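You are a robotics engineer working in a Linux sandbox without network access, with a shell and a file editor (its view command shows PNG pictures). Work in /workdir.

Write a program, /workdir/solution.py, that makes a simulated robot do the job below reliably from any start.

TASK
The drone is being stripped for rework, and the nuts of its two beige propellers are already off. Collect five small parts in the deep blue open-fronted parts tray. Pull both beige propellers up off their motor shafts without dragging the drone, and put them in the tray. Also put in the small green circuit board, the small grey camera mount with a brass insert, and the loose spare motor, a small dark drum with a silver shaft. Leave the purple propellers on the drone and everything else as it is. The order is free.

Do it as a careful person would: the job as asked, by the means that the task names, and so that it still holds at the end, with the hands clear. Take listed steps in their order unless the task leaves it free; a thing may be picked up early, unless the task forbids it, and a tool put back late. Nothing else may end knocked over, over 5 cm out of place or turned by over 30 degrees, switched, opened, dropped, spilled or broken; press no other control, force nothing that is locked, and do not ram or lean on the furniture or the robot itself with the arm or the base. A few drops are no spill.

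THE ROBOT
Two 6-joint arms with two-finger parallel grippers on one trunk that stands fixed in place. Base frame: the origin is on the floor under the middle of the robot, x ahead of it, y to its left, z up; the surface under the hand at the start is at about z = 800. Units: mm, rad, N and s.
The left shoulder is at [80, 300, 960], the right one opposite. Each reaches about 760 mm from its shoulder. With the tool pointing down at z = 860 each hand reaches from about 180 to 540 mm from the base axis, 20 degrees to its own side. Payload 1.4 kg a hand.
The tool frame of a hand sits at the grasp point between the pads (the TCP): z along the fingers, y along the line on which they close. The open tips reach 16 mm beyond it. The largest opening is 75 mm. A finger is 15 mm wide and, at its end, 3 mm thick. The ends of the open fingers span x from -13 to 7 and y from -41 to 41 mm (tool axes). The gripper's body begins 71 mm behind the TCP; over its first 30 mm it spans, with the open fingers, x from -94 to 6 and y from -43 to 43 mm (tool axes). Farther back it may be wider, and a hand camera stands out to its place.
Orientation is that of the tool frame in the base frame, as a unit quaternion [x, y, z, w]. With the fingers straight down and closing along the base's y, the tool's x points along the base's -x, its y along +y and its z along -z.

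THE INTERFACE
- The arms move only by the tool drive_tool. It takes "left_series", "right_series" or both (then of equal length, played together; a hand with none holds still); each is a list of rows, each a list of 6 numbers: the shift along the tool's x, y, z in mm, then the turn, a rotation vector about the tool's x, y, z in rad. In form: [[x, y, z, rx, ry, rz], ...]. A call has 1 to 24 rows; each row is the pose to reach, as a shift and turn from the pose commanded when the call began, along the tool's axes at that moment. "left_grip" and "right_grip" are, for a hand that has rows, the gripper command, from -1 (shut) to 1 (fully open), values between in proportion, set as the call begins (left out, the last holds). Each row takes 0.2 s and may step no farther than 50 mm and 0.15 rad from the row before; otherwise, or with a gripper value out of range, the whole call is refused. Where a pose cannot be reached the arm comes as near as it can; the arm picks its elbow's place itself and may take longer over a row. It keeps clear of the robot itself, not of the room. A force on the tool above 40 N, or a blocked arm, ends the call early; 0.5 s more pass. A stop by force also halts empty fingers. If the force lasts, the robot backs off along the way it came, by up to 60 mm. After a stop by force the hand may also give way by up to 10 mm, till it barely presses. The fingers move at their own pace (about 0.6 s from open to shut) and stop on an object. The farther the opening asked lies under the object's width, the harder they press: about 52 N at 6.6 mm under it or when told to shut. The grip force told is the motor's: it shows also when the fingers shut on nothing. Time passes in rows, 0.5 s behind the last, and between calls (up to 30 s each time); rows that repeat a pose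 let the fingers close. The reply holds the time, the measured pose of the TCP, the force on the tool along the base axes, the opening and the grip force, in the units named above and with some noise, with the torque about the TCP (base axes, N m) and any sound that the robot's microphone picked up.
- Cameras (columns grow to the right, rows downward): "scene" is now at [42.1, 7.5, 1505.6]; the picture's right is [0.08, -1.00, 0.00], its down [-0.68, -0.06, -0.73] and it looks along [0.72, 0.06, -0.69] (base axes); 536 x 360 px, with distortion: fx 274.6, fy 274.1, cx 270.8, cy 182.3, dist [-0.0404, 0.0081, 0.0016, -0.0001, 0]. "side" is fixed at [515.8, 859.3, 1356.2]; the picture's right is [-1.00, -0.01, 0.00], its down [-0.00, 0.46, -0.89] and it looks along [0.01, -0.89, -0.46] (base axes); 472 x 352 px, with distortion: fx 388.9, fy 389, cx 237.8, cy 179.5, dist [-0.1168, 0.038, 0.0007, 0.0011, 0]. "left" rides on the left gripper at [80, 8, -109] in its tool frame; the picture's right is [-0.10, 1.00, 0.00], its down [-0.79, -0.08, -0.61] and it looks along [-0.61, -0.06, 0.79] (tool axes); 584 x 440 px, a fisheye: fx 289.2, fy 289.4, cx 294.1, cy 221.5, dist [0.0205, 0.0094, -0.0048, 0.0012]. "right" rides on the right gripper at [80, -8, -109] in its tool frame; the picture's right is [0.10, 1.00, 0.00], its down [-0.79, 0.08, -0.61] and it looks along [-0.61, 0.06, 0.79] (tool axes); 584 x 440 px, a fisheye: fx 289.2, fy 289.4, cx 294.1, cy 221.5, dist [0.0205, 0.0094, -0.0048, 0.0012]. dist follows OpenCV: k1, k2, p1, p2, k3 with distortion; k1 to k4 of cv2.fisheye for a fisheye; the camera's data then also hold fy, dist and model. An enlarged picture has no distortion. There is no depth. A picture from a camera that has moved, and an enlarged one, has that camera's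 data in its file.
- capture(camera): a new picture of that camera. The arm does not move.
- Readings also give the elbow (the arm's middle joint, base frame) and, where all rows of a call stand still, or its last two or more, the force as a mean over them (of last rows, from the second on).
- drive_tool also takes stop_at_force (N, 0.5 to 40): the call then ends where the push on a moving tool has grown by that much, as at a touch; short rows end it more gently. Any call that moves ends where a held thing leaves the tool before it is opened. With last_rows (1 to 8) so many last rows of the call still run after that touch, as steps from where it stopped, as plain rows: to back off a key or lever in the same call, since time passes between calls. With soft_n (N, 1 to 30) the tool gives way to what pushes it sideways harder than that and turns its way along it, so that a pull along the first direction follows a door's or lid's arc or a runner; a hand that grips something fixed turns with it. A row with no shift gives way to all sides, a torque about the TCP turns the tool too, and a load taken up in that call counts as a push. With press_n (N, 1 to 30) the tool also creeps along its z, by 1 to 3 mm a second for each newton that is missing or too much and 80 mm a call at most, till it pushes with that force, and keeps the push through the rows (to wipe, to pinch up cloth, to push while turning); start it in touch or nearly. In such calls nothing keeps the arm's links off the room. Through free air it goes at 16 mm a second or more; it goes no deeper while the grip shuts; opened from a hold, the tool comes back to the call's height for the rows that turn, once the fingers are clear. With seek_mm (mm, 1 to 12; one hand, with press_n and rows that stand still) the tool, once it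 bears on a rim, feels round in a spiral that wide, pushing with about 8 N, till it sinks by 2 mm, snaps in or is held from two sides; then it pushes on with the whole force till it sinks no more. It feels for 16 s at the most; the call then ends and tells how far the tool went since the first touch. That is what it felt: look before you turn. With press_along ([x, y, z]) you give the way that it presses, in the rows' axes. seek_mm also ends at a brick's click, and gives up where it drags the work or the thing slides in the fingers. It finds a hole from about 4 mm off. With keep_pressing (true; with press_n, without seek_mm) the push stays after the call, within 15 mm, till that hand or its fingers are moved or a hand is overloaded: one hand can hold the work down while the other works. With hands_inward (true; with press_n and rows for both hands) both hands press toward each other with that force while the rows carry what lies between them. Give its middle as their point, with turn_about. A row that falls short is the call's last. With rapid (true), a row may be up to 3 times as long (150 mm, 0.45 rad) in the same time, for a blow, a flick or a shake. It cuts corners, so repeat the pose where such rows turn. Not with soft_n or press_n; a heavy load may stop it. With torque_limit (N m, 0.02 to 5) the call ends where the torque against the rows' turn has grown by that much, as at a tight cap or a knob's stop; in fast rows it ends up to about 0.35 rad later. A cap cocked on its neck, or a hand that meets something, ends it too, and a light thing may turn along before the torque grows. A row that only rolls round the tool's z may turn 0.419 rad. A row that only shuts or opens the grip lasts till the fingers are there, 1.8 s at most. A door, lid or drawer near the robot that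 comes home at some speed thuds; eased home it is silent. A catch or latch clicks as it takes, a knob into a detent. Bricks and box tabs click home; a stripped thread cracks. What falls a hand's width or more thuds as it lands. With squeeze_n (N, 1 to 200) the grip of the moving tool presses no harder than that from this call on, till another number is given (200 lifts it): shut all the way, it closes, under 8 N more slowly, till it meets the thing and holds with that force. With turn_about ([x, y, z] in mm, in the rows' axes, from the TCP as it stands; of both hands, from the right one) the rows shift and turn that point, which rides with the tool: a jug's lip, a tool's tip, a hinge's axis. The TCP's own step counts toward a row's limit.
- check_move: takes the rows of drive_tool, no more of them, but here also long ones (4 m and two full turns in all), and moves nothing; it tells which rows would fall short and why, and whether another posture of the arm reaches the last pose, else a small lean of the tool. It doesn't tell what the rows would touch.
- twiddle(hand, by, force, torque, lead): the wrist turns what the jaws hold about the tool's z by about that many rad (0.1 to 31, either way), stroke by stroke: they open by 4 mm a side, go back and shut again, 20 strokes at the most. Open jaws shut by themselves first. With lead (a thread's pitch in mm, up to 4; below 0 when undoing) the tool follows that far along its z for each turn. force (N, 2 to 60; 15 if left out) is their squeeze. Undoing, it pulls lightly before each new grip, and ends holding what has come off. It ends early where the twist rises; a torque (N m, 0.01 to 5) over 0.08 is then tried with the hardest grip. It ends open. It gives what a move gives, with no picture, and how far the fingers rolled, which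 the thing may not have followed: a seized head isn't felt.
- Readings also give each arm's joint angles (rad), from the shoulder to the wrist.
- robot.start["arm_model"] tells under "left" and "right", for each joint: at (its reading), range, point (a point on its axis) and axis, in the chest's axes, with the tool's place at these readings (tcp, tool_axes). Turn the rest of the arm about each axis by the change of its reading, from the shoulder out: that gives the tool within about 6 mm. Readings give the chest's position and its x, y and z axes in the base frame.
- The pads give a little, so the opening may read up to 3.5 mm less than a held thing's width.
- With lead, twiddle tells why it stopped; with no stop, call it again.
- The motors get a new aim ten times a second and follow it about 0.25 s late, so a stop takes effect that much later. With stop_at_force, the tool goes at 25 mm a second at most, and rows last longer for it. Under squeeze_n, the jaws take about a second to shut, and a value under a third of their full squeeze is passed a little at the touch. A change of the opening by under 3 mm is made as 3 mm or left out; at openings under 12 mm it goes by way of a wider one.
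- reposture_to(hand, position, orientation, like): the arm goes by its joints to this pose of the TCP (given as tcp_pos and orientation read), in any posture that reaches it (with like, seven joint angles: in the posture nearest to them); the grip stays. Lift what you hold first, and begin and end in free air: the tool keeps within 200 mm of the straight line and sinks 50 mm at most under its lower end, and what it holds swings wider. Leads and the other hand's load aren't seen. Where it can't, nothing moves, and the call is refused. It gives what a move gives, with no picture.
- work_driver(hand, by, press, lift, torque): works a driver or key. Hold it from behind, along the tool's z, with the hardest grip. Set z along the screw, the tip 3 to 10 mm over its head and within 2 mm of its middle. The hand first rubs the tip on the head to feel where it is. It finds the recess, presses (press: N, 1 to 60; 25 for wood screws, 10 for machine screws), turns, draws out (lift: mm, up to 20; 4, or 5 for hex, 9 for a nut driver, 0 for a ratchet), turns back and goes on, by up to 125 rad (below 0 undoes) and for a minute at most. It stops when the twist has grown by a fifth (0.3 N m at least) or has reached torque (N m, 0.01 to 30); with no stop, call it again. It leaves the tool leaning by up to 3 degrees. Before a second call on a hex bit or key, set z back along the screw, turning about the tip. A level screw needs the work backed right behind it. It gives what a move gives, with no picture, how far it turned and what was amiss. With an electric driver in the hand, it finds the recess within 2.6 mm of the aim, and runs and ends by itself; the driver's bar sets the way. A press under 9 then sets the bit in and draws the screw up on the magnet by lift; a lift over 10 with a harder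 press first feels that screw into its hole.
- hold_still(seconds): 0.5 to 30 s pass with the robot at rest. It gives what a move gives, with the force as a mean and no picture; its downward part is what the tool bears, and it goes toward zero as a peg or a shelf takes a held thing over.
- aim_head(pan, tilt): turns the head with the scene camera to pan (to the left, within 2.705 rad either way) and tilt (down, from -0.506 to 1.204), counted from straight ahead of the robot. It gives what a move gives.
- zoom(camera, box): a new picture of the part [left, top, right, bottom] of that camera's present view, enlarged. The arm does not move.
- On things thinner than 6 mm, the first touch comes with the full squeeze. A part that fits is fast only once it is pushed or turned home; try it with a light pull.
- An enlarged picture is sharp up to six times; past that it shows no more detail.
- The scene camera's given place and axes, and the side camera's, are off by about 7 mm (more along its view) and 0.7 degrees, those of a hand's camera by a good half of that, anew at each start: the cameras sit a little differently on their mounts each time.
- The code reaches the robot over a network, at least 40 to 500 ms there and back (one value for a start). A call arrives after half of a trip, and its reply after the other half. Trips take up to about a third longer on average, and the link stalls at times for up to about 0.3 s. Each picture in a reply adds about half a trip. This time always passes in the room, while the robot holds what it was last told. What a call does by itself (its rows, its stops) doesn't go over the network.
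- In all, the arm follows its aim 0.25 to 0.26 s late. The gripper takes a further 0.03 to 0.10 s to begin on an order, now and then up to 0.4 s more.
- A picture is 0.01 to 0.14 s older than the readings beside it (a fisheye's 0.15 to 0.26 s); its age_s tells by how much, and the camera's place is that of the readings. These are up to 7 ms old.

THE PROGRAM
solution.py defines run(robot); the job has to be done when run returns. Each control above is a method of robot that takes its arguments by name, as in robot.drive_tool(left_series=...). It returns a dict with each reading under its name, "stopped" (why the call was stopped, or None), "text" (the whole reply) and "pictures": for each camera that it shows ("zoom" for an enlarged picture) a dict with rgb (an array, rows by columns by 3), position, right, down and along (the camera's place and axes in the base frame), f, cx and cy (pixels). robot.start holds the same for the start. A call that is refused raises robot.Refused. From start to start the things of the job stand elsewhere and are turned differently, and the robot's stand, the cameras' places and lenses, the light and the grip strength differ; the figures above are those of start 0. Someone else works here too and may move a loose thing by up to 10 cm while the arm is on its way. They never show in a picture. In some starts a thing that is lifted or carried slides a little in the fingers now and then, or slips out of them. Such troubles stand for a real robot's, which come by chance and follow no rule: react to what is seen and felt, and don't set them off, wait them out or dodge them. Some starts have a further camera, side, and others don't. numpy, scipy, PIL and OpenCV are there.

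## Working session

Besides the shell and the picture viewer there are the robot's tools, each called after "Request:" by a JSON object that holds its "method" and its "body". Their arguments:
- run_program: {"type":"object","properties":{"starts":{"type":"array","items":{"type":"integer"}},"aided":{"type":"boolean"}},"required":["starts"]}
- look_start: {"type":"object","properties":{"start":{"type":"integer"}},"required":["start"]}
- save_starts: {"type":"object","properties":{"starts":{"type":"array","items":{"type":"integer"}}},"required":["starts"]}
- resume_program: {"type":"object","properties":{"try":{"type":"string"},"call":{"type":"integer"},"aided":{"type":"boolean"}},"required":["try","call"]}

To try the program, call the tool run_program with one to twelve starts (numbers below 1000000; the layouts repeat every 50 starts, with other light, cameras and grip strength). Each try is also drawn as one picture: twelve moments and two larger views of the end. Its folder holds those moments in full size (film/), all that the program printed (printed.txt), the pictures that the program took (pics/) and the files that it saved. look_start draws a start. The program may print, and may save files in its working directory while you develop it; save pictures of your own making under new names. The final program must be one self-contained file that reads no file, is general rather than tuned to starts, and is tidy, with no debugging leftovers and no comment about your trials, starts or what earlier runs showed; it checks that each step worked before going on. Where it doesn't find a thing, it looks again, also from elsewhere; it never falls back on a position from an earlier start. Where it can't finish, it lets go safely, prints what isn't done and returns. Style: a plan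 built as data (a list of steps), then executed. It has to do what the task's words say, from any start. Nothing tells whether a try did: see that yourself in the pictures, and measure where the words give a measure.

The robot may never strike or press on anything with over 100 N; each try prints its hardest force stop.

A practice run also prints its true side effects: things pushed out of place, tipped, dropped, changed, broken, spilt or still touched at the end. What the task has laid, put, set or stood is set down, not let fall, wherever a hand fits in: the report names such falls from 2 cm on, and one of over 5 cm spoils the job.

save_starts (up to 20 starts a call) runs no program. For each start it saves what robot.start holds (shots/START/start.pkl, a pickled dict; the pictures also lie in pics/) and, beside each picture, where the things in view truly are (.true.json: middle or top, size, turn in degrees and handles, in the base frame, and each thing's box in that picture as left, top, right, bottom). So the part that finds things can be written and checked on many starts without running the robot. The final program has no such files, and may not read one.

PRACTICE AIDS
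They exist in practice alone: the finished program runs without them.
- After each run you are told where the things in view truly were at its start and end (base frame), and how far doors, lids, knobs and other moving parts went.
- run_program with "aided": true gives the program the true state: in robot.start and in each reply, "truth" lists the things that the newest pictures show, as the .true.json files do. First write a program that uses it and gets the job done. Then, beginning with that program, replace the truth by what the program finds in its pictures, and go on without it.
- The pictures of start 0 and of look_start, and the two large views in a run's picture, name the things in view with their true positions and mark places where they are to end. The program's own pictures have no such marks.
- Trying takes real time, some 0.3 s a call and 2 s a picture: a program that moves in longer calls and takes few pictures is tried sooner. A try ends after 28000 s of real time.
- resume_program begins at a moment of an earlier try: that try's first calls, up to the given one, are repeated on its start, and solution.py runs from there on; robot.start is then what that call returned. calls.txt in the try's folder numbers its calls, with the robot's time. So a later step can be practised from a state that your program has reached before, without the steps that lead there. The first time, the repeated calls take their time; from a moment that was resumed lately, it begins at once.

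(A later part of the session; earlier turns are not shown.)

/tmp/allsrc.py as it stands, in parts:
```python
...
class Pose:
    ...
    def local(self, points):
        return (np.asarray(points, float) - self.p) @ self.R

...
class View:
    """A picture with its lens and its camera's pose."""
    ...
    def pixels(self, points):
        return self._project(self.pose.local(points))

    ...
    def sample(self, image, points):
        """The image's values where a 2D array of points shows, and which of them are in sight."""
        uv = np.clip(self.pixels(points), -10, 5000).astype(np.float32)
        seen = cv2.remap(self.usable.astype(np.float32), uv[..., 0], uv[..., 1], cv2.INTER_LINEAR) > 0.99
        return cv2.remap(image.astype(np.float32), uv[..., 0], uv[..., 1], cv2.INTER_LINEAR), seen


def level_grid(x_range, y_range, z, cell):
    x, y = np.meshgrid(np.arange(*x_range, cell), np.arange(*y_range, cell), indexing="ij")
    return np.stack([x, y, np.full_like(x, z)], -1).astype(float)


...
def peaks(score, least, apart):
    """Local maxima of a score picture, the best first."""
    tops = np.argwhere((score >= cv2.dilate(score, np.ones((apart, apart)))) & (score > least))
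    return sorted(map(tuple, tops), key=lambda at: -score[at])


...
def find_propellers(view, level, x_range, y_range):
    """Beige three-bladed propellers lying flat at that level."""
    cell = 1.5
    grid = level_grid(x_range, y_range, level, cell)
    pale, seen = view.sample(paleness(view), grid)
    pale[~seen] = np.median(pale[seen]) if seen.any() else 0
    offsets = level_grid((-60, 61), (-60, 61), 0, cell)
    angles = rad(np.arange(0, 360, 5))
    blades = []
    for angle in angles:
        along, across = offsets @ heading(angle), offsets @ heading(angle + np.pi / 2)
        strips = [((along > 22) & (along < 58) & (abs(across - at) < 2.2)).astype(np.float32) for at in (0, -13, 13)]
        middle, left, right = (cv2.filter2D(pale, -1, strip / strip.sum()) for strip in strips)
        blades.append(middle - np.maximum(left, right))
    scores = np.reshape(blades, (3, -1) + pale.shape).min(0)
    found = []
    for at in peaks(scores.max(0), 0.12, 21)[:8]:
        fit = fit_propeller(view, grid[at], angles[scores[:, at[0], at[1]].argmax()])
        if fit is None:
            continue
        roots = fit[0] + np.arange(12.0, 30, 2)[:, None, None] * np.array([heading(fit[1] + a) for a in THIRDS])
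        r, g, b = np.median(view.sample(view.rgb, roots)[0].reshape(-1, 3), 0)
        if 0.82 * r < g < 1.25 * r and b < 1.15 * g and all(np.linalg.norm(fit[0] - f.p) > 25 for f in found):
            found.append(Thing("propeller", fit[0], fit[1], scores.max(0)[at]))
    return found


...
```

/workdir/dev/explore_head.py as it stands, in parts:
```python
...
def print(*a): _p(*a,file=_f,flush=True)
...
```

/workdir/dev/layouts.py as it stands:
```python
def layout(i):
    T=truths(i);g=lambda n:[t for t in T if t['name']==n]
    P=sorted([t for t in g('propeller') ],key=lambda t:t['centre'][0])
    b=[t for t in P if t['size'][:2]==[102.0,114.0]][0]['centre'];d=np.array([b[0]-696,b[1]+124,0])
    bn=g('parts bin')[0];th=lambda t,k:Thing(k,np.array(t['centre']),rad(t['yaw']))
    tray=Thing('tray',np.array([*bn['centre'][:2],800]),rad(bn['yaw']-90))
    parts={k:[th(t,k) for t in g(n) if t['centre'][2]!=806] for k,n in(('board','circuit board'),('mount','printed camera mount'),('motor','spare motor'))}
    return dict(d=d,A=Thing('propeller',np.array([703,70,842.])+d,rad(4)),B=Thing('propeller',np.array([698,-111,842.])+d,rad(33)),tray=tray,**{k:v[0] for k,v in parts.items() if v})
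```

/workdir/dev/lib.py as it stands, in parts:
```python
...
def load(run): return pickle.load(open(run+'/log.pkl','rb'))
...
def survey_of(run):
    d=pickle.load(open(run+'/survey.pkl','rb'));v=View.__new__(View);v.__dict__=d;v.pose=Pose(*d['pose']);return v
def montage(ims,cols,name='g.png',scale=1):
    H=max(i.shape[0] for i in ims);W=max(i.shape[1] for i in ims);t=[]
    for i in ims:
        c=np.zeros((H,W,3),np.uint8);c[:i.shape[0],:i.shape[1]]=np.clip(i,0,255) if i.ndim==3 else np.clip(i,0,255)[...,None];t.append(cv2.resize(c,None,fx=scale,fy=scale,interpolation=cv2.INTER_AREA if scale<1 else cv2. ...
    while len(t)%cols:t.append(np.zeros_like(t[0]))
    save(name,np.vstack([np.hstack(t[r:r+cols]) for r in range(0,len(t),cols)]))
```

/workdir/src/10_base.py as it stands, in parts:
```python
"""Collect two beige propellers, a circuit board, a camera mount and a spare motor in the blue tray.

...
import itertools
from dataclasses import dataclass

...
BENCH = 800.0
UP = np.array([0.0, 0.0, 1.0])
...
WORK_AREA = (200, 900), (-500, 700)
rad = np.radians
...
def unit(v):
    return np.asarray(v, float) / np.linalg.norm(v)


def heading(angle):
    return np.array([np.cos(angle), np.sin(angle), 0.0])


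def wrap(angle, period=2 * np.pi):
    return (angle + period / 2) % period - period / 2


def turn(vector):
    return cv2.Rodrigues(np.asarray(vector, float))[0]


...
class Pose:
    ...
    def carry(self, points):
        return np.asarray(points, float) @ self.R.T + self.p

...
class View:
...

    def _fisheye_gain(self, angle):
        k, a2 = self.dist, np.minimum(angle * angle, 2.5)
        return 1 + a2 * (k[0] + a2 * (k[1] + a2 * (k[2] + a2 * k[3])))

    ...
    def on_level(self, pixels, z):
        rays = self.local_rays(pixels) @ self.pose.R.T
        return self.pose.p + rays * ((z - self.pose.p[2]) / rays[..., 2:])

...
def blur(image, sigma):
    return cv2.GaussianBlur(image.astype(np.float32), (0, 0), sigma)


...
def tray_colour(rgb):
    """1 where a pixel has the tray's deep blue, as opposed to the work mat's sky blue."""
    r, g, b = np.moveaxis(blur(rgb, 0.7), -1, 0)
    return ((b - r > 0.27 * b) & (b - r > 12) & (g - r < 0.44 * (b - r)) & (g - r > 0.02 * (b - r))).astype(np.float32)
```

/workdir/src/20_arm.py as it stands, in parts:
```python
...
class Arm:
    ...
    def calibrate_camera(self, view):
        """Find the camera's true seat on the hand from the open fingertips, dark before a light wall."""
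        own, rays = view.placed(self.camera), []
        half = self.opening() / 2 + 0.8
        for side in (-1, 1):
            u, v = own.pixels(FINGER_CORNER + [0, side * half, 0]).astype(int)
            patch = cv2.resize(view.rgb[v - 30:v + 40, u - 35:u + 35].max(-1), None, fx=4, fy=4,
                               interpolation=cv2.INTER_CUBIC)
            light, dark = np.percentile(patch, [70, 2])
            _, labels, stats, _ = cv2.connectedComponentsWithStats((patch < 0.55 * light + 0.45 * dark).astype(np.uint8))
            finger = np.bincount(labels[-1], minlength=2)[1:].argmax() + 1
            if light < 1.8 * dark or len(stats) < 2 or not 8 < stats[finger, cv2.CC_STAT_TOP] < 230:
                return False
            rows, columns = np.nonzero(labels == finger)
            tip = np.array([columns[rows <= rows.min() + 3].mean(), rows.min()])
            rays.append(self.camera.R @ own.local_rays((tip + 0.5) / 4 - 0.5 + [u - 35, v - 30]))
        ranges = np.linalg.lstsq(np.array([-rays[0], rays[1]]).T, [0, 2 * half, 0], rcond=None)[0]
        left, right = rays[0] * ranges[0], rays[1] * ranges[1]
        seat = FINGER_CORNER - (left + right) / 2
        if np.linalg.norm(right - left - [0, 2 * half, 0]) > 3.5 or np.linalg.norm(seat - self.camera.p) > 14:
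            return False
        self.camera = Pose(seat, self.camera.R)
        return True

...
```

View /workdir/view/g.png

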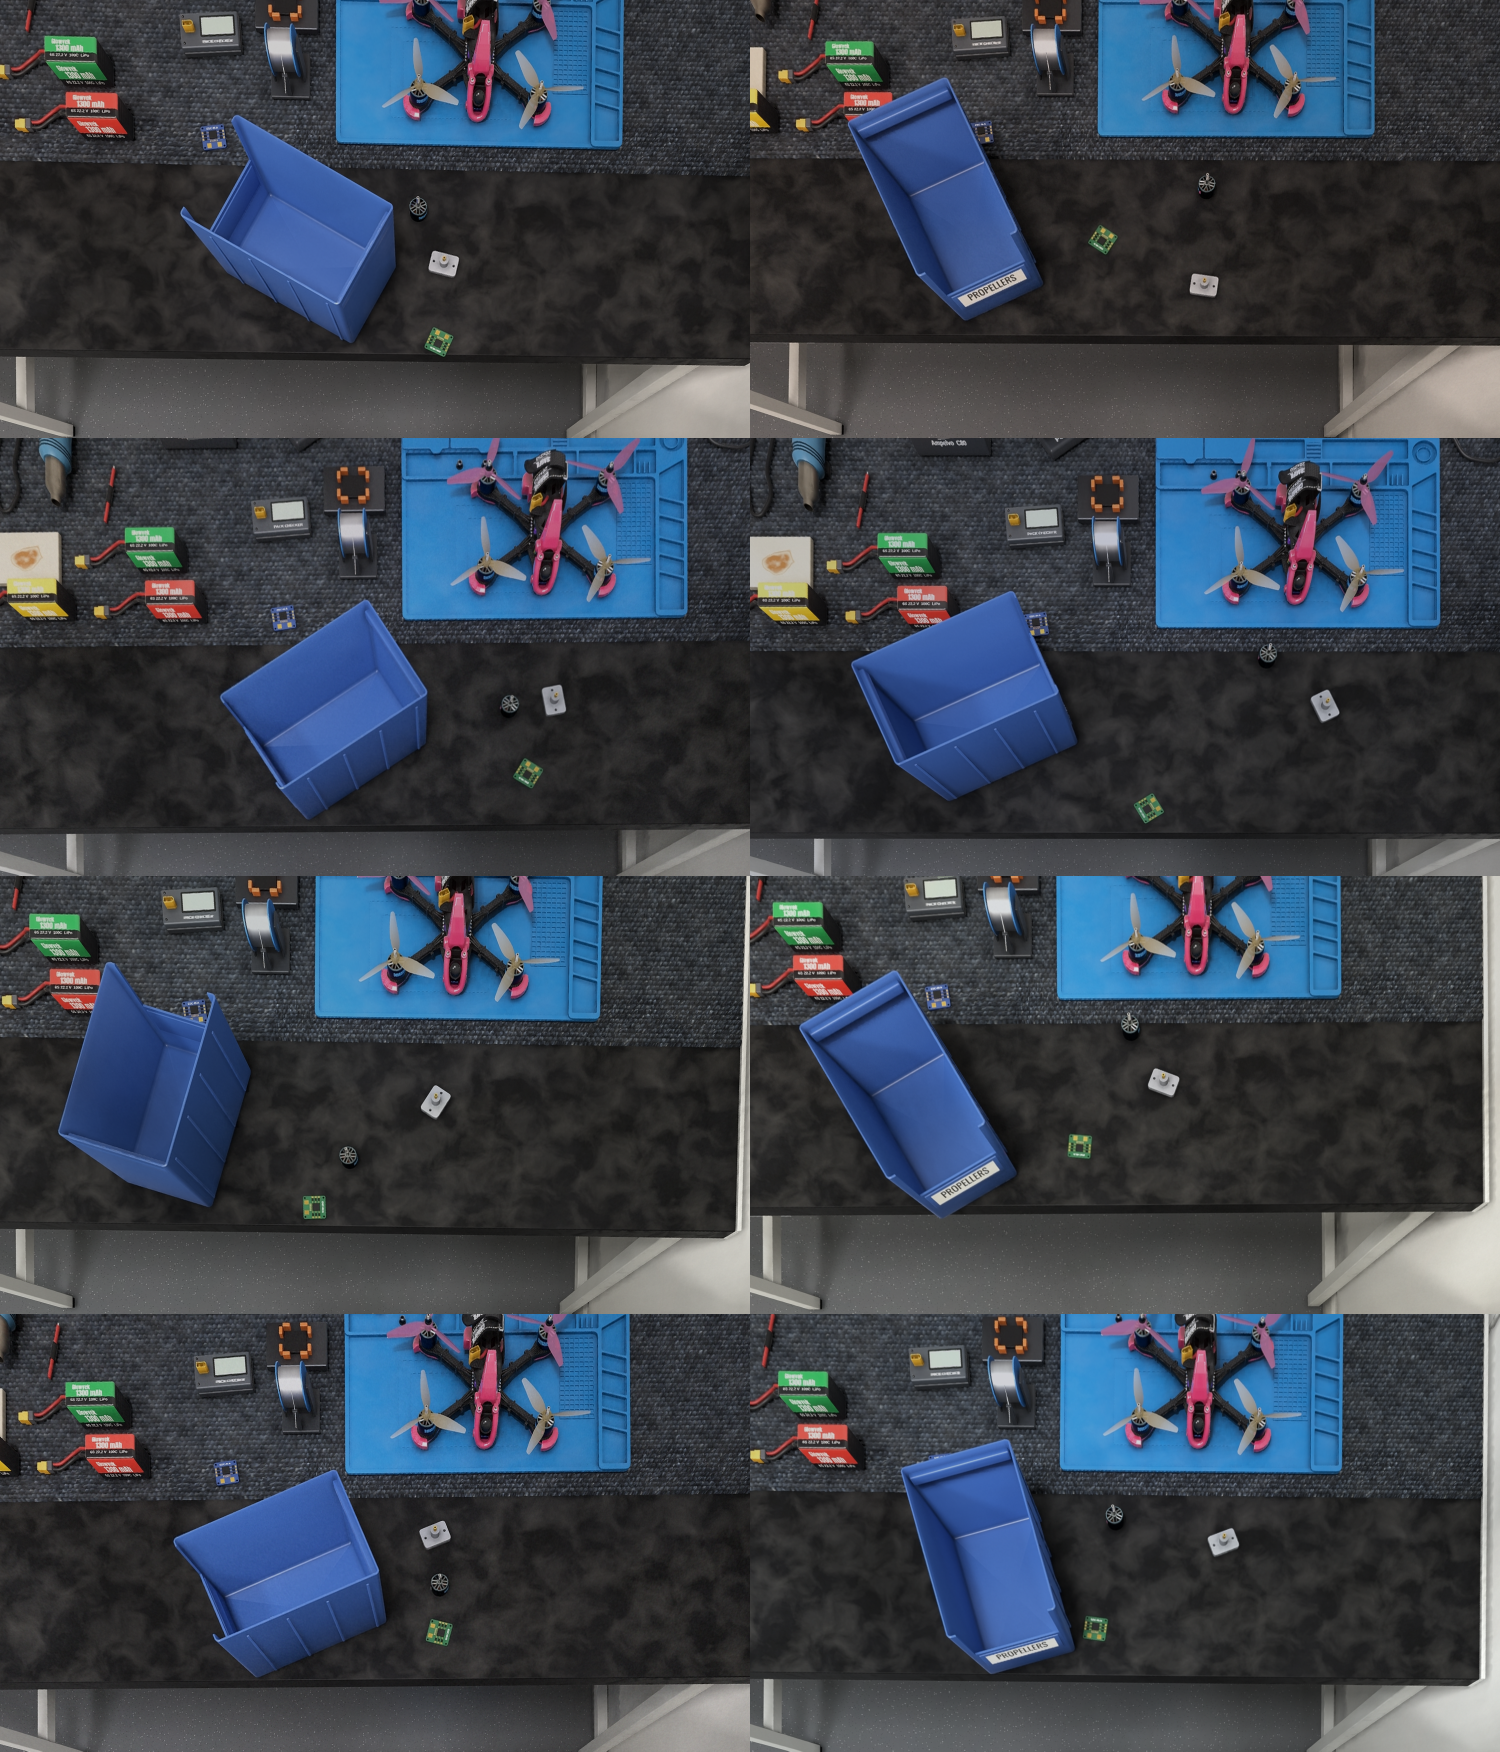

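```bash
cd /workdir; cat > dev/t14.py <<'E'
exec(open('/workdir/dev/lib.py').read());exec(open('/workdir/dev/layouts.py').read())
ims=[]
for i in(13,1,21,19):
    v=survey_of(f'runs/012_start{i}');u=v.pixels(layout(i)['tray'].p+[0,0,62]).astype(int)
    ims.append(v.rgb[max(u[1]-260,0):u[1]+260,max(u[0]-250,0):u[0]+250]*1.4)
montage(ims,2,scale=1.3)
E
python3 dev/t14.py
```

```text
(no output)
```

View /workdir/view/g.png

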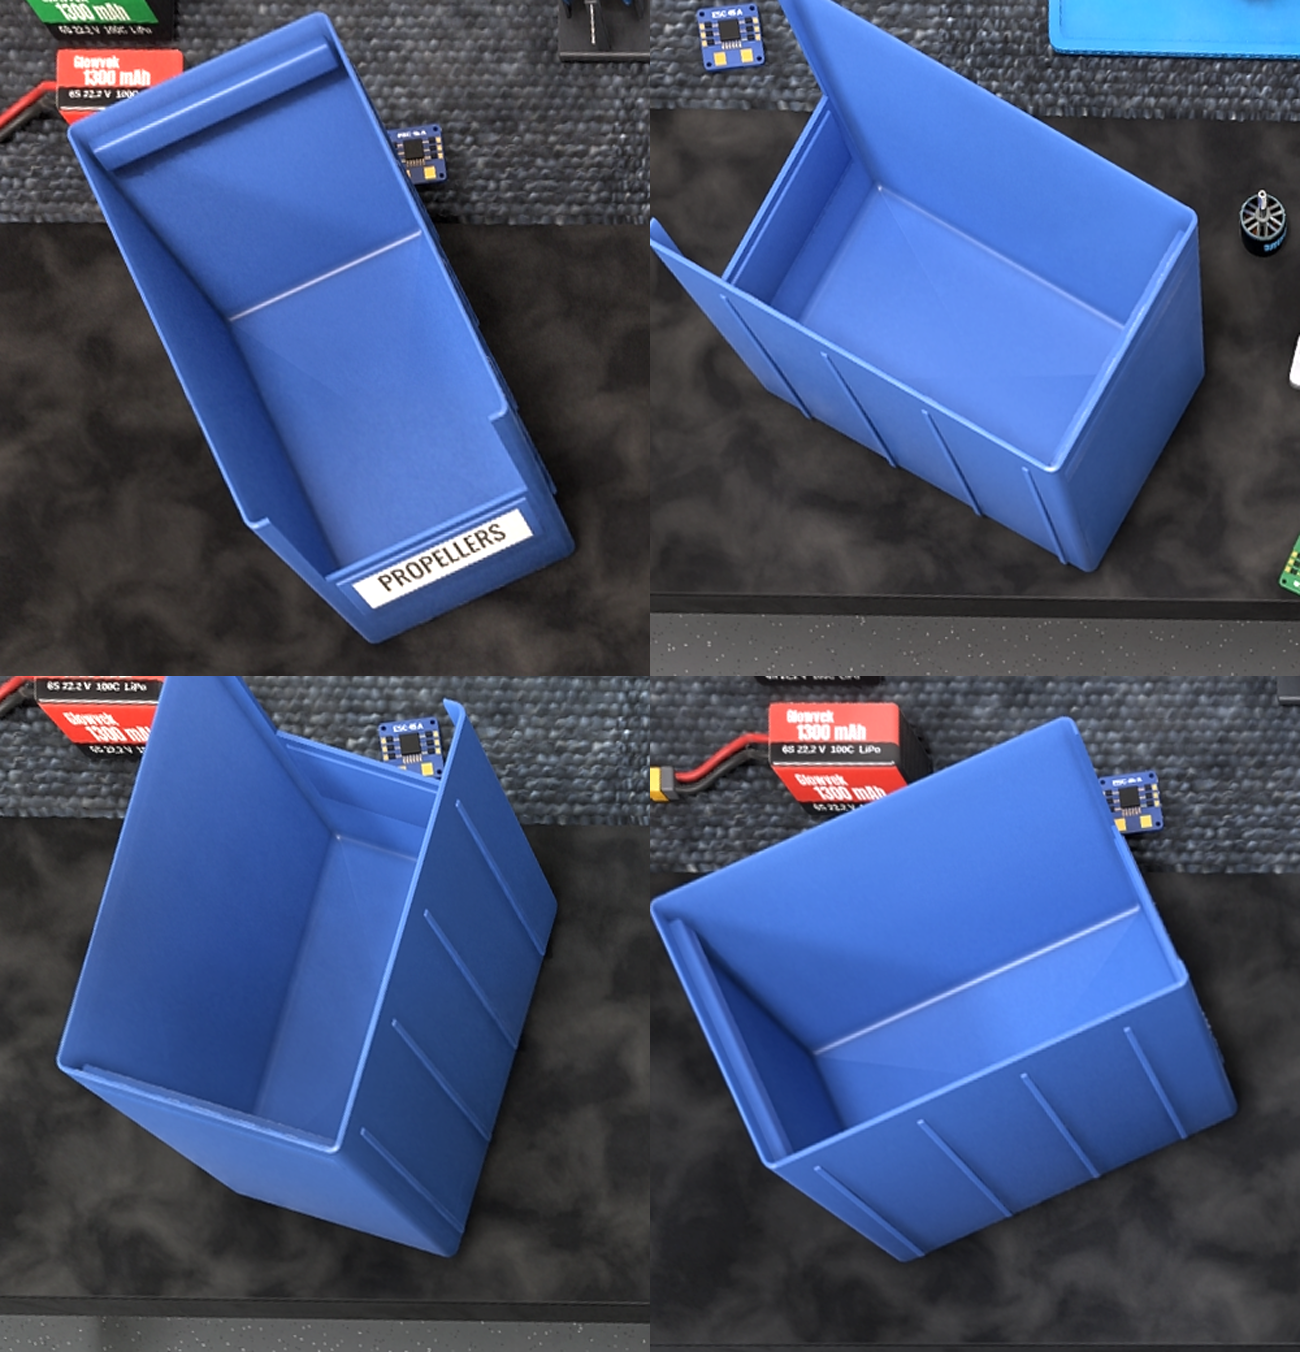

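```bash
cd /workdir; sed -i 's/half = self.opening() \/ 2 + 0.8/half = self.opening() \/ 2 + 1.9/' src/20_arm.py; cat > dev/t14.py <<'E'
exec(open('/workdir/dev/lib.py').read());exec(open('/workdir/dev/layouts.py').read())
ims=[]
for i in(1,19,25,26):
    v=survey_of(f'runs/012_start{i}');st,L=load(f'runs/012_start{i}');h=[View(o['pictures']['left']) for n,kw,o in L if n=='capture' and kw['camera']=='left'][1]
    for vv in(v,h):
        for k,z in(('motor',819),('mount',804),('board',802)):
            p=layout(i)[k].p;g=level_grid((p[0]-45,p[0]+45),(p[1]-45,p[1]+45),z,.4)
            ims.append(vv.sample(vv.rgb,g)[0][::-1,::-1]*1.2)
montage(ims,6)
E
python3 dev/t14.py
```

```text
(no output)
```

View /workdir/view/g.png

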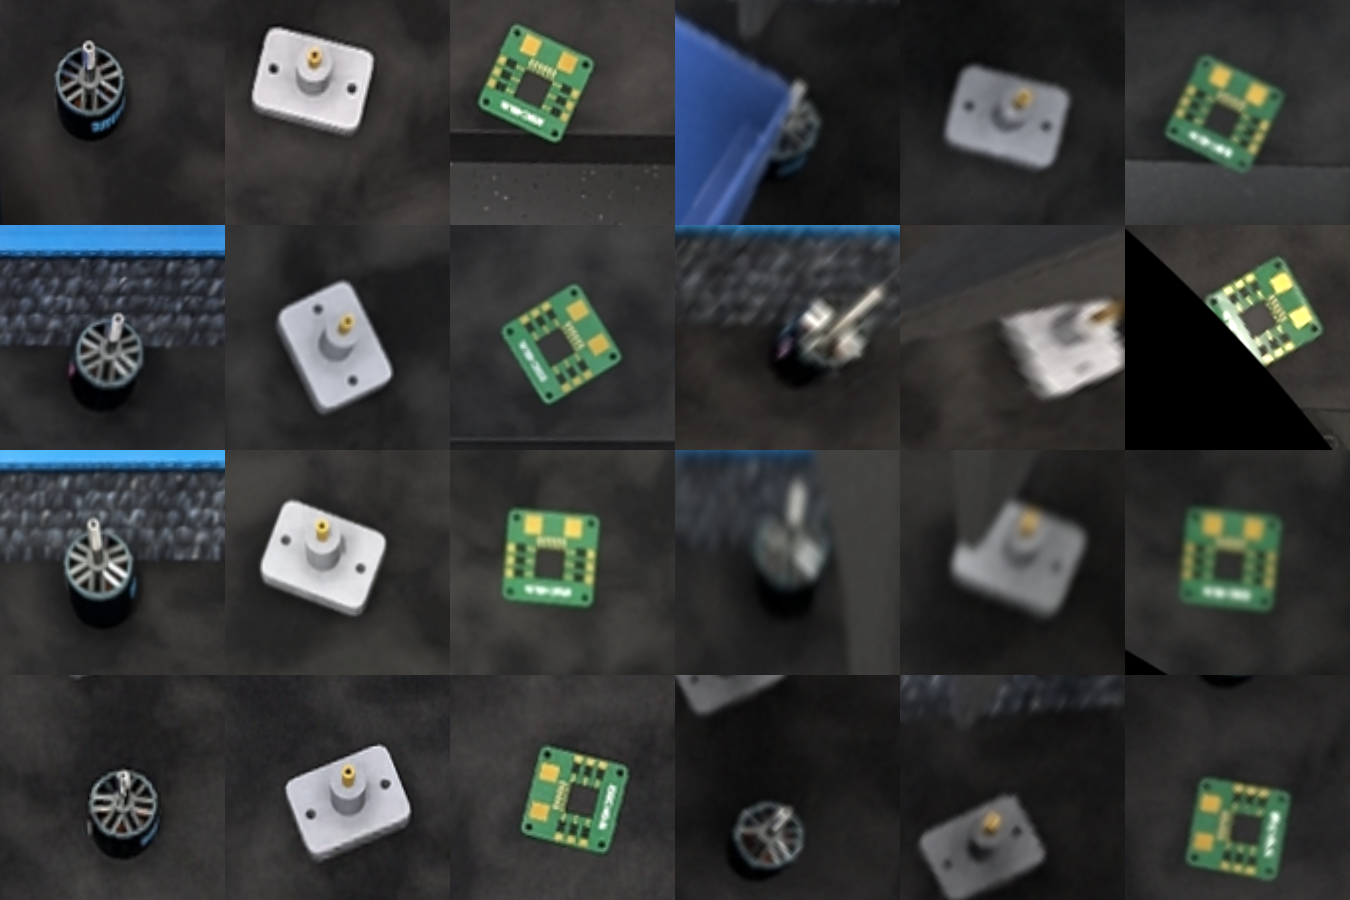

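```bash
cd /workdir; cat > src/30_see.py <<'E'


# ---------------------------------------------------------------- finding things

BLADE_LENGTH, BLADE_PITCH, HUB_HEIGHT = 65.0, rad(22), 7.0
MOUNTED_LEVEL, BELL_LEVEL, MOTOR_SPACING = BENCH + 42.0, BENCH + 38.0, 181.0
DRUM_RADIUS, DRUM_HEIGHT = 14.0, 19.0
TRAY_LENGTH, TRAY_WIDTH, TRAY_HEIGHT, TRAY_FRONT, TRAY_FLOOR = 235.0, 146.0, 125.0, 62.0, 3.0
THIRDS = np.arange(3) * 2 * np.pi / 3
RING = np.array([heading(a) for a in rad(np.arange(0, 360, 10))])


@dataclass
class Thing:
    """Something seen. Its x axis runs along its long side, or along a blade; p is on what it rests on."""
    kind: str
    p: np.ndarray
    yaw: float = 0.0
    score: float = 0.0

    @property
    def pose(self):
        return Pose(self.p, turn(self.yaw * UP))


def around(point, radius):
    return (point[0] - radius, point[0] + radius), (point[1] - radius, point[1] + radius)


def peaks(score, least, apart):
    """Local maxima of a score picture, the best first."""
    tops = np.argwhere((score >= cv2.dilate(score, np.ones((apart, apart)))) & (score > least))
    return sorted(map(tuple, tops), key=lambda at: -score[at])


def disc(radius):
    return cv2.getStructuringElement(cv2.MORPH_ELLIPSE, (2 * radius + 1, 2 * radius + 1))


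def rectangles(mask, seen, grid, least_area):
    """Middle, heading of the long side, both sides' lengths and the filled share of each blob wholly in sight."""
    cell = grid[1, 0, 0] - grid[0, 0, 0]
    hidden = cv2.dilate(np.pad(~seen[1:-1, 1:-1], 1, constant_values=True).astype(np.uint8), disc(1)) > 0
    for contour in cv2.findContours(mask.astype(np.uint8), cv2.RETR_EXTERNAL, cv2.CHAIN_APPROX_NONE)[0]:
        columns, rows = contour[:, 0].T
        area = cv2.contourArea(contour) * cell ** 2
        if area > least_area and not hidden[rows, columns].any():
            middle, sides, angle = cv2.minAreaRect(grid[rows, columns, :2].astype(np.float32))
            yield (np.r_[middle, BENCH], rad(angle + 90 * (sides[0] < sides[1])),
                   np.sort(sides)[::-1] + cell, area / np.prod(sides))


def find_boards(view, area):
    grid = level_grid(*area, BENCH + 1.5, 0.8)
    rgb, seen = view.sample(view.rgb, grid)
    r, g, b = np.moveaxis(blur(rgb, 0.7), -1, 0)
    green = (g > 1.15 * r + 4) & (g > 1.1 * b + 3)
    mask = cv2.morphologyEx((green & seen).astype(np.uint8), cv2.MORPH_CLOSE, disc(6))
    return [Thing("board", middle, yaw, filled - abs(sides - 36).sum() / 20)
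            for middle, yaw, sides, filled in rectangles(mask, seen, grid, 700) if abs(sides - 36).max() < 7]


def find_mounts(view, area):
    """Pale grey plates of the mount's size; one that shows a brass insert scores higher."""
    grid = level_grid(*area, BENCH + 2.5, 0.8)
    rgb, seen = view.sample(view.rgb, grid)
    rgb = blur(rgb, 0.7)
    pale = np.log(rgb.min(-1) + 10)
    brass = (rgb[..., 0] > 1.45 * rgb[..., 2] + 12) & (rgb[..., 1] > 1.15 * rgb[..., 2] + 6)
    grey = seen & ((rgb.min(-1) > 0.72 * rgb.max(-1)) | brass)
    found = []
    for level in np.log([140, 110, 85, 65, 50]):
        mask = cv2.morphologyEx((grey & ((pale > level) | brass)).astype(np.uint8), cv2.MORPH_OPEN, disc(3))
        for middle, yaw, sides, filled in rectangles(cv2.morphologyEx(mask, cv2.MORPH_CLOSE, disc(3)), seen, grid, 900):
            if abs(sides - [45, 33]).max() < 6 and filled > 0.78:
                i, j = np.round((middle - grid[0, 0])[:2] / 0.8).astype(int)
                insert = brass[max(i - 28, 0):i + 29, max(j - 28, 0):j + 29].sum()
                found.append(Thing("mount", middle, yaw, filled - abs(sides - [44.5, 32.5]).sum() / 15 + (8 < insert < 200)))
    return distinct(found, 20)


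def distinct(things, apart):
    kept = []
    for thing in sorted(things, key=lambda t: -t.score):
        if all(np.linalg.norm(thing.p - other.p) > apart for other in kept):
            kept.append(thing)
    return kept


def find_motors(view, area, level=BENCH + DRUM_HEIGHT):
    """Upright motors: a round spoked top at that level over a dark drum, with a bright shaft."""
    grid = level_grid(*area, level, 1.0)
    light, red = np.log(view.rgb.mean(-1) + 10), np.log(view.rgb[..., 0] + 10.0)
    flat, seen = view.sample(light, grid)
    inner, outer = (np.pad(disc(r), 18 - r).astype(np.float32) for r in (13, 18))
    rough = cv2.filter2D(flat, -1, inner / inner.sum() - (outer - inner) / (outer - inner).sum())
    rough[cv2.erode(seen.astype(np.uint8), disc(16)) == 0] = 0
    shifts, found = level_grid((-6, 6.1), (-6, 6.1), 0, 0.5).reshape(-1, 1, 3), []
    for at in peaks(rough, 0.2, 15)[:60]:
        rim, outside = (view.sample(light, grid[at] + shifts + radius * RING)[0] for radius in (13.0, 15.3))
        edge = np.clip(rim - outside, -0.3, 0.9).mean(1)
        top = grid[at] + shifts[edge.argmax(), 0]
        facing = RING[RING @ unit((view.pose.p - top) * [1, 1, 0]) > 0.55]
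        drum = np.median(view.sample(red, top + DRUM_RADIUS * facing - UP * np.arange(5.0, 13)[:, None, None])[0])
        spokes = view.sample(light, top + RING * np.arange(6.0, 11)[:, None, None])[0]
        colour = view.sample(view.rgb, top + RING * np.arange(6.0, 14)[:, None, None])[0].mean((0, 1))
        shaft = view.sample(light, top + 1.5 * RING[::6] + UP * np.arange(7.0, 13)[:, None, None])[0].max(1).mean()
        score = min(edge.max() / 0.3, (spokes.mean() - drum) / 0.8, spokes.std() / 0.2, (shaft - drum) / 1.2)
        if score > 0.7 and colour.min() > 0.72 * colour.max():
            found.append(Thing("motor", top - UP * DRUM_HEIGHT, 0.0, score))
    return distinct(found, 20)


def paleness(view):
    return np.log(view.rgb[..., :2].min(-1) + 25.0)


def fit_propeller(view, centre, yaw):
    """Refine a propeller's hub and heading from the middle lines of its blades; or None."""
    pale, across, radii = paleness(view), np.arange(-13, 13.1, 0.5), np.arange(24.0, 57, 2)
    for _ in range(3):
        rows, misses = [], []
        for angle in yaw + THIRDS:
            along, side = heading(angle), heading(angle + np.pi / 2)
            strip, seen = view.sample(pale, centre + radii[:, None, None] * along + across[None, :, None] * side)
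            for radius, line, whole in zip(radii, strip, seen.all(1)):
                top = 18 + line[18:-18].argmax()
                floors = np.percentile(line[:top], 15), np.percentile(line[top:], 15)
                low, high = (np.flatnonzero(line < (line[top] + floor) / 2) for floor in floors)
                if whole and line[top] - max(floors) > 0.12 and (low < top).any() and (high > top).any():
                    rows.append([side[0], side[1], radius])
                    misses.append((across[low[low < top].max()] + across[high[high > top].min()]) / 2)
        if len(rows) < 25:
            return None
        rows, misses = np.array(rows), np.array(misses)
        fit = least_squares(lambda s: np.r_[rows @ s - misses, 0.2 * s[:2]], np.zeros(3), loss="soft_l1", f_scale=0.5)
        centre, yaw = centre + [fit.x[0], fit.x[1], 0], yaw + fit.x[2]
    return (centre, yaw) if (abs(fit.fun[:-2]) < 1.5).sum() >= 28 else None


def find_propellers(view, area, level=BENCH + HUB_HEIGHT / 2):
    """Beige three-bladed propellers lying flat at that level."""
    cell = 1.5
    grid = level_grid(*area, level, cell)
    pale, seen = view.sample(paleness(view), grid)
    pale[~seen] = np.median(pale[seen]) if seen.any() else 0
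    offsets = level_grid((-60, 61), (-60, 61), 0, cell)
    angles = rad(np.arange(0, 360, 5))
    blades = []
    for angle in angles:
        along, across = offsets @ heading(angle), offsets @ heading(angle + np.pi / 2)
        strips = [((along > 22) & (along < 58) & (abs(across - at) < 2.2)).astype(np.float32) for at in (0, -13, 13)]
        middle, left, right = (cv2.filter2D(pale, -1, strip / strip.sum()) for strip in strips)
        blades.append(middle - np.maximum(left, right))
    scores = np.reshape(blades, (3, -1) + pale.shape).min(0)
    best, found = scores.max(0), []
    for at in peaks(best, 0.15, 21)[:12]:
        fit = fit_propeller(view, grid[at], angles[scores[:, at[0], at[1]].argmax()])
        if fit is not None:
            lines = fit[0] + np.array([heading(fit[1] + a) for a in THIRDS])[:, None] * np.arange(14.0, 40, 2)[:, None]
            r, g, b = np.median(view.sample(view.rgb, lines)[0], axis=1).T
            if ((0.82 * r < g) & (g < 1.3 * r) & (b < 1.25 * g)).all():
                found.append(Thing("propeller", fit[0] - UP * HUB_HEIGHT / 2, fit[1], best[at]))
    return distinct(found, 25)


def tray_faces():
    """The tray's floor and walls; its x axis points to the low front."""
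    x, y = TRAY_LENGTH / 2, TRAY_WIDTH / 2
    walls = (((x, y), (-x, y), TRAY_HEIGHT), ((x, -y), (-x, -y), TRAY_HEIGHT), ((-x, y), (-x, -y), TRAY_HEIGHT),
             ((x, y), (x, -y), TRAY_FRONT), ((x, y), (x, y - 11), TRAY_HEIGHT), ((x, -y), (x, 11 - y), TRAY_HEIGHT))
    return np.array([[(x, y, 0), (-x, y, 0), (-x, -y, 0), (x, -y, 0)]] +
                    [[(*a, 0), (*b, 0), (*b, top), (*a, top)] for a, b, top in walls], float)


def tray_outline(view, tray):
    """1 where the tray shows in a picture without distortion, or with little."""
    drawn = np.zeros((2 * view.height, 2 * view.width), np.uint8)
    for face in view.pixels(tray.pose.carry(tray_faces())):
        cv2.fillConvexPoly(drawn, np.round((np.clip(face, -2e3, 4e3) * 2 + 0.5) * 16).astype(np.int32), 255, shift=4)
    return cv2.resize(drawn, (view.width, view.height), interpolation=cv2.INTER_AREA) / np.float32(255)


def find_tray(view, last=None):
    """Fit the tray's outline to the deep blue in a picture, trying first where it was last seen; or None."""
    view = view.reduced(450)
    blue = cv2.morphologyEx(tray_colour(view.rgb) * view.usable, cv2.MORPH_OPEN, disc(1))
    contours = cv2.findContours(blue.astype(np.uint8), cv2.RETR_EXTERNAL, cv2.CHAIN_APPROX_NONE)[0]
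    if not contours:
        return None
    largest = max(map(cv2.contourArea, contours))
    cv2.drawContours(blue, [c for c in contours if cv2.contourArea(c) > 0.05 * largest], -1, 2, cv2.FILLED)
    blue = ((blue == 2) & view.usable).astype(np.float32)

    def tray_at(x):
        return Thing("tray", np.array([x[0], x[1], BENCH]), x[2] / 100)

    def misfit(x):
        return (abs(tray_outline(view, tray_at(x)) - blue) * view.usable).sum() / (blue.sum() + 1)

    def refine(x, step):
        return minimize(misfit, x, method="Nelder-Mead",
                        options=dict(initial_simplex=np.vstack([x, x + step * np.eye(3)]), xatol=0.2, fatol=1e-3))

    fit = last and refine(np.r_[last.p[:2], last.yaw * 100], 3.0)
    if not fit or fit.fun > 0.05:
        middle = view.on_level(np.argwhere(blue).mean(0)[::-1], BENCH + TRAY_HEIGHT / 2)
        starts = sorted((np.r_[middle[:2], 100 * yaw] for yaw in rad(np.arange(0, 180, 15))), key=misfit)[:2]
        fit = min((refine(x + [0, 0, 100 * half], 10.0) for x in starts for half in (0, np.pi)), key=lambda f: f.fun)
    return replace(tray_at(fit.x), score=1 - fit.fun) if fit.fun < 0.15 else None
E
python3 - <<'E'
s=open('/workdir/src/10_base.py').read()
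s=s.replace("from dataclasses import dataclass","from dataclasses import dataclass, replace")
s=s.replace('''    def _fisheye_gain(''','''    def reduced(self, width):
        view, scale = copy.copy(self), width / self.width
        view.rgb = cv2.resize(self.rgb, None, fx=scale, fy=scale, interpolation=cv2.INTER_AREA)
        view.height, view.width = view.rgb.shape[:2]
        view.usable = cv2.resize(self.usable.astype(np.float32), (view.width, view.height), interpolation=cv2.INTER_AREA) > 0.99
        view.focal, view.middle = self.focal * scale, (self.middle + 0.5) * scale - 0.5
        return view

    def _fisheye_gain(''')
open('/workdir/src/10_base.py','w').write(s)
E
cat > dev/t15.py <<'E'
exec(open('/workdir/dev/lib.py').read());exec(open('/workdir/dev/layouts.py').read())
np.set_printoptions(precision=1)
def f(ts,ref): return ' '.join(f"({(t.p-ref)[0]:.0f},{(t.p-ref)[1]:.0f} s{t.score:.2f})" for t in ts)
for r in sorted(glob.glob('runs/012_*')):
    i=int(r.split('start')[1]);v=survey_of(r);Lo=layout(i);t0=time.time()
    tr=find_tray(v);t1=time.time()
    off=tr.p-Lo['tray'].p
    print(i,'tray',off,round(np.degrees(wrap(tr.yaw-Lo['tray'].yaw)),1),round(tr.score,3),round(t1-t0,1))
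    for k,fn in(('board',find_boards),('mount',find_mounts),('motor',find_motors)):
        t0=time.time();ts=fn(v,WORK_AREA);print('   ',k,f(ts,Lo[k].p if k in Lo else 0),np.degrees(wrap(ts[0].yaw-Lo[k].yaw,np.pi/2)).round(1) if ts and k!='motor' else '',round(time.time()-t0,1))
    t0=time.time();print('    props',f(find_propellers(v,((480,860),(-400,300)),MOUNTED_LEVEL),Lo['A'].p),'| bench',f(find_propellers(v,WORK_AREA),Lo['A'].p),round(time.time()-t0,1))
E
python3 dev/t15.py
```

```text
1 tray [20.2 13.   0. ] -0.3 0.964 0.1
    board (11,10 s0.53) -0.9 0.2
    mount (14,10 s1.85) -1.0 0.3
    motor (12,9 s1.76) (-78,-22 s0.99) (216,546 s0.78) (258,232 s0.72) (265,296 s0.71) (183,-24 s0.70)  0.7
    props (9,-175 s0.76) (18,9 s0.66) | bench (49,-184 s0.77) (59,10 s0.68) 7.5
13 tray [-17.8 -16.    0. ] -0.2 0.939 0.1
    board (-13,-6 s0.59) 0.3 0.2
    mount (-10,-2 s1.88) (375,251 s0.43) -0.4 0.4
    motor (590,-30 s2.00) (444,267 s1.12) (430,-17 s1.09) (414,342 s0.91) (778,668 s0.90) (670,316 s0.81) (744,670 s0.74) (736,-14 s0.72)  0.8
    props (-28,-180 s0.77) (-22,-4 s0.69) | bench (13,-190 s0.79) (19,-4 s0.69) 7.3
16 tray [8.9 5.  0. ] 0.4 0.986 0.1
    board (10,5 s0.51) 0.4 0.1
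    mount (12,5 s1.87) (313,429 s0.27) (285,327 s0.20) 0.0 0.3
    motor (8,6 s2.10) (364,40 s1.01) (362,-52 s0.98) (4,-68 s0.96) (228,572 s0.88) (338,710 s0.80) (392,-43 s0.75)  0.8
    props (7,-175 s0.72) (9,6 s0.71) | bench (44,-190 s0.73) (47,1 s0.72) 7.7
19 tray [-0.5  0.1  0. ] -0.1 0.976 0.1
    board (-3,0 s0.62) 0.4 0.1
    mount (-2,0 s1.87) (266,349 s0.24) (297,452 s0.23) 0.6 0.4
    motor (-6,1 s2.26) (252,-50 s0.97) (237,713 s0.76) (106,16 s0.71)  1.0
    props (-9,-180 s0.75) (-4,1 s0.73) | bench (32,-5 s0.73) (27,-196 s0.71) 7.7
21 tray [25.7 -4.6  0. ] -0.1 0.975 0.2
    board (19,-4 s0.58) -2.0 0.2
    mount (19,-5 s1.86) (308,280 s0.50) (339,374 s0.28) -1.0 0.3
    motor (18,-5 s1.95) (93,-134 s1.09) (334,453 s0.92) (374,451 s0.78) (383,208 s0.72) (280,-68 s0.71) (308,-105 s0.71)  0.6
    props (15,-189 s0.78) (21,-7 s0.64) | bench (55,-196 s0.77) (63,-3 s0.62) 7.5
25 tray [2.2 5.1 0. ] -0.8 0.965 0.2
    board (2,5 s0.43) -0.2 0.1
    mount (4,6 s1.86) (289,268 s0.40) (312,362 s0.24) 0.3 0.3
    motor (-1,6 s2.27) (-99,-54 s1.05) (-227,226 s0.98) (-268,297 s0.87) (130,518 s0.79) (124,-31 s0.74) (-200,-557 s0.74) (-50,-557 s0.73) (-222,-557 s0.73) (-250,-557 s0.72) (-152,-557 s0.72) (182,276 s0.70)  0.9
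    props (-2,-174 s0.83) (2,7 s0.66) | bench (41,-181 s0.86) (45,11 s0.66) 7.2
26 tray [-4.8 -4.3  0. ] 0.3 0.984 0.1
    board (-5,-5 s0.58) 1.0 0.2
    mount (-4,-4 s1.86) (240,227 s0.39) (265,323 s0.25) 0.1 0.3
    motor (-6,-4 s1.75) (66,-7 s1.21) (388,-75 s1.00) (249,542 s0.95)  1.0
    props (-8,-184 s0.76) (-6,-3 s0.69) | bench (31,-195 s0.77) (34,-3 s0.69) 7.4
7 tray [4.1 4.2 0. ] -1.0 0.97 0.1
    board (0,4 s0.50) -1.1 0.1
    mount (-2,5 s1.92) (262,357 s0.39) (290,449 s0.26) -0.2 0.3
    motor (-4,2 s2.31) (-47,-177 s1.02) (285,-124 s0.94) (162,482 s0.89) (267,-228 s0.79) (-211,103 s0.78) (-222,188 s0.77) (42,-584 s0.74)  0.7
    props (-10,-177 s0.77) (-3,3 s0.63) | bench (29,-183 s0.77) (36,7 s0.62) 7.5
```

```bash
cd /workdir; cat > dev/t14.py <<'E'
exec(open('/workdir/dev/lib.py').read());exec(open('/workdir/dev/layouts.py').read())
ims=[]
for i in(13,1,25):
    v=survey_of(f'runs/012_start{i}');t=find_tray(v);u=v.pixels(t.p+[0,0,62]).astype(int);im=np.clip(v.rgb*1.4,0,255).astype(np.uint8)
    m=tray_colour(v.rgb)
    for f in v.pixels(t.pose.carry(tray_faces())): cv2.polylines(im,[np.round(f).astype(np.int32)],True,(255,255,0))
    w=np.s_[max(u[1]-280,0):u[1]+260,max(u[0]-250,0):u[0]+250]
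    ims+=[im[w],m[w]*255]
montage(ims[::2]+ims[1::2],3,scale=.9)
E
python3 dev/t14.py
```

```text
(no output)
```

View /workdir/view/g.png

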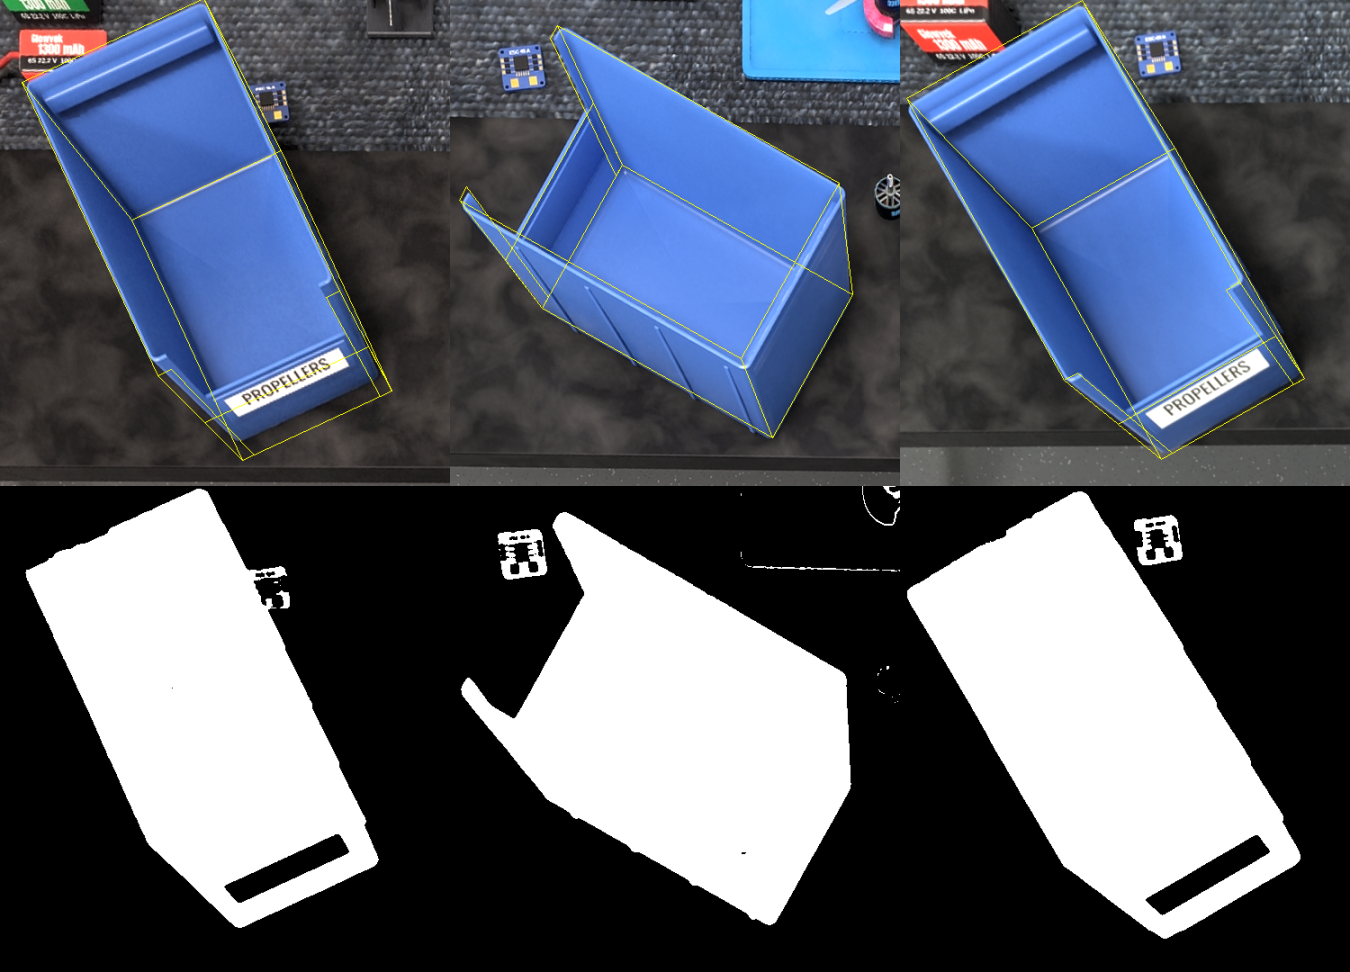

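```bash
cd /workdir; cat > dev/t14.py <<'E'
exec(open('/workdir/dev/lib.py').read());exec(open('/workdir/dev/layouts.py').read())
np.set_printoptions(precision=2)
for r in sorted(glob.glob('runs/012_*')):
    i=int(r.split('start')[1]);v=survey_of(r);Lo=layout(i)
    TRAY_LENGTH, TRAY_WIDTH, TRAY_HEIGHT, TRAY_FRONT=235,146,125,62
    t=find_tray(v)
    # similarity map->truth from the parts
    src=[find_boards(v,WORK_AREA)[0].p,find_mounts(v,WORK_AREA)[0].p]+[p.p for p in sorted(find_propellers(v,((560,800),(-330,200)),MOUNTED_LEVEL),key=lambda t:t.p[1])]
    dst=[Lo['board'].p,Lo['mount'].p,Lo['B'].p,Lo['A'].p]
    S,_=cv2.estimateAffinePartial2D(np.array(src)[:,:2],np.array(dst)[:,:2],method=cv2.LMEDS)
    vv=v.reduced(750);blue=tray_colour(vv.rgb);c=max(cv2.findContours(cv2.morphologyEx(blue,cv2.MORPH_OPEN,disc(2)).astype(np.uint8),0,1)[0],key=cv2.contourArea);blue[:]=0;cv2.drawContours(blue,[c],-1,1,-1)
    def mis(x):
        global TRAY_LENGTH, TRAY_WIDTH, TRAY_HEIGHT, TRAY_FRONT
        TRAY_LENGTH, TRAY_WIDTH, TRAY_FRONT=x[3:6];TRAY_HEIGHT=x[6]
        return abs(tray_outline(vv,Thing('t',np.array([x[0],x[1],800]),x[2]/100))-blue).sum()/blue.sum()+1e-5*((x[5]-62)**2+(x[6]-125)**2)
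    x=np.r_[t.p[:2],t.yaw*100,235,146,62,125]
    for k in range(2): fit=minimize(mis,x,method='Nelder-Mead',options=dict(initial_simplex=np.vstack([x,x+3*np.eye(7)]),xatol=.05,fatol=1e-4));x=fit.x
    p=S@[x[0],x[1],1];print(i,'scale',np.hypot(*S[:,0]).round(3),'dims',x[3:],'err in tray frame',Lo['tray'].pose.local(np.r_[p,800])[:2],fit.fun.round(3),'AB',np.linalg.norm(src[2]-src[3]).round(1))
E
python3 dev/t14.py
```

```text
Traceback (most recent call last):
  File "/workdir/dev/t14.py", line 10, in <module>
    S,_=cv2.estimateAffinePartial2D(np.array(src)[:,:2],np.array(dst)[:,:2],method=cv2.LMEDS)
        ~~~~~~~~~~~~~~~~~~~~~~~~~~~^^^^^^^^^^^^^^^^^^^^^^^^^^^^^^^^^^^^^^^^^^^^^^^^^^^^^^^^^^
cv2.error: OpenCV(4.12.0) /io/opencv/modules/calib3d/src/ptsetreg.cpp:1108: error: (-215:Assertion failed) count >= 0 && to.checkVector(2) == count in function 'estimateAffinePartial2D'
```

```bash
cd /workdir; sed -i 's/np.array(src)\[:,:2\],np.array(dst)\[:,:2\]/np.array(src)[:,:2].astype(np.float32),np.array(dst)[:,:2].astype(np.float32)/; s/((560,800),(-330,200))/((500,860),(-400,300))/' dev/t14.py; python3 dev/t14.py
```

```text
1 scale 0.987 dims [236.56 148.75  66.9  125.63] err in tray frame [ 2.3  -3.36] 0.015 AB 183.2
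13 scale 1.037 dims [212.74 144.21  64.8  129.9 ] err in tray frame [ 1.63 -1.03] 0.013 AB 175.5
16 scale 1.001 dims [234.81 144.26  66.1  125.79] err in tray frame [ 0.38 -0.12] 0.01 AB 180.8
19 scale 1.004 dims [236.34 145.11  61.98 126.16] err in tray frame [-0.34  2.68] 0.012 AB 180.4
21 scale 0.994 dims [232.67 145.78  68.4  123.73] err in tray frame [3.71 0.43] 0.015 AB 182.2
25 scale 1.003 dims [230.51 150.72  60.13 124.85] err in tray frame [-2.61 -0.17] 0.013 AB 180.8
26 scale 1.001 dims [235.12 144.63  65.68 125.76] err in tray frame [ 0.52 -1.18] 0.012 AB 181.1
7 scale 1.011 dims [229.94 148.63  63.12 124.09] err in tray frame [-2.66 -1.16] 0.014 AB 179.5
```

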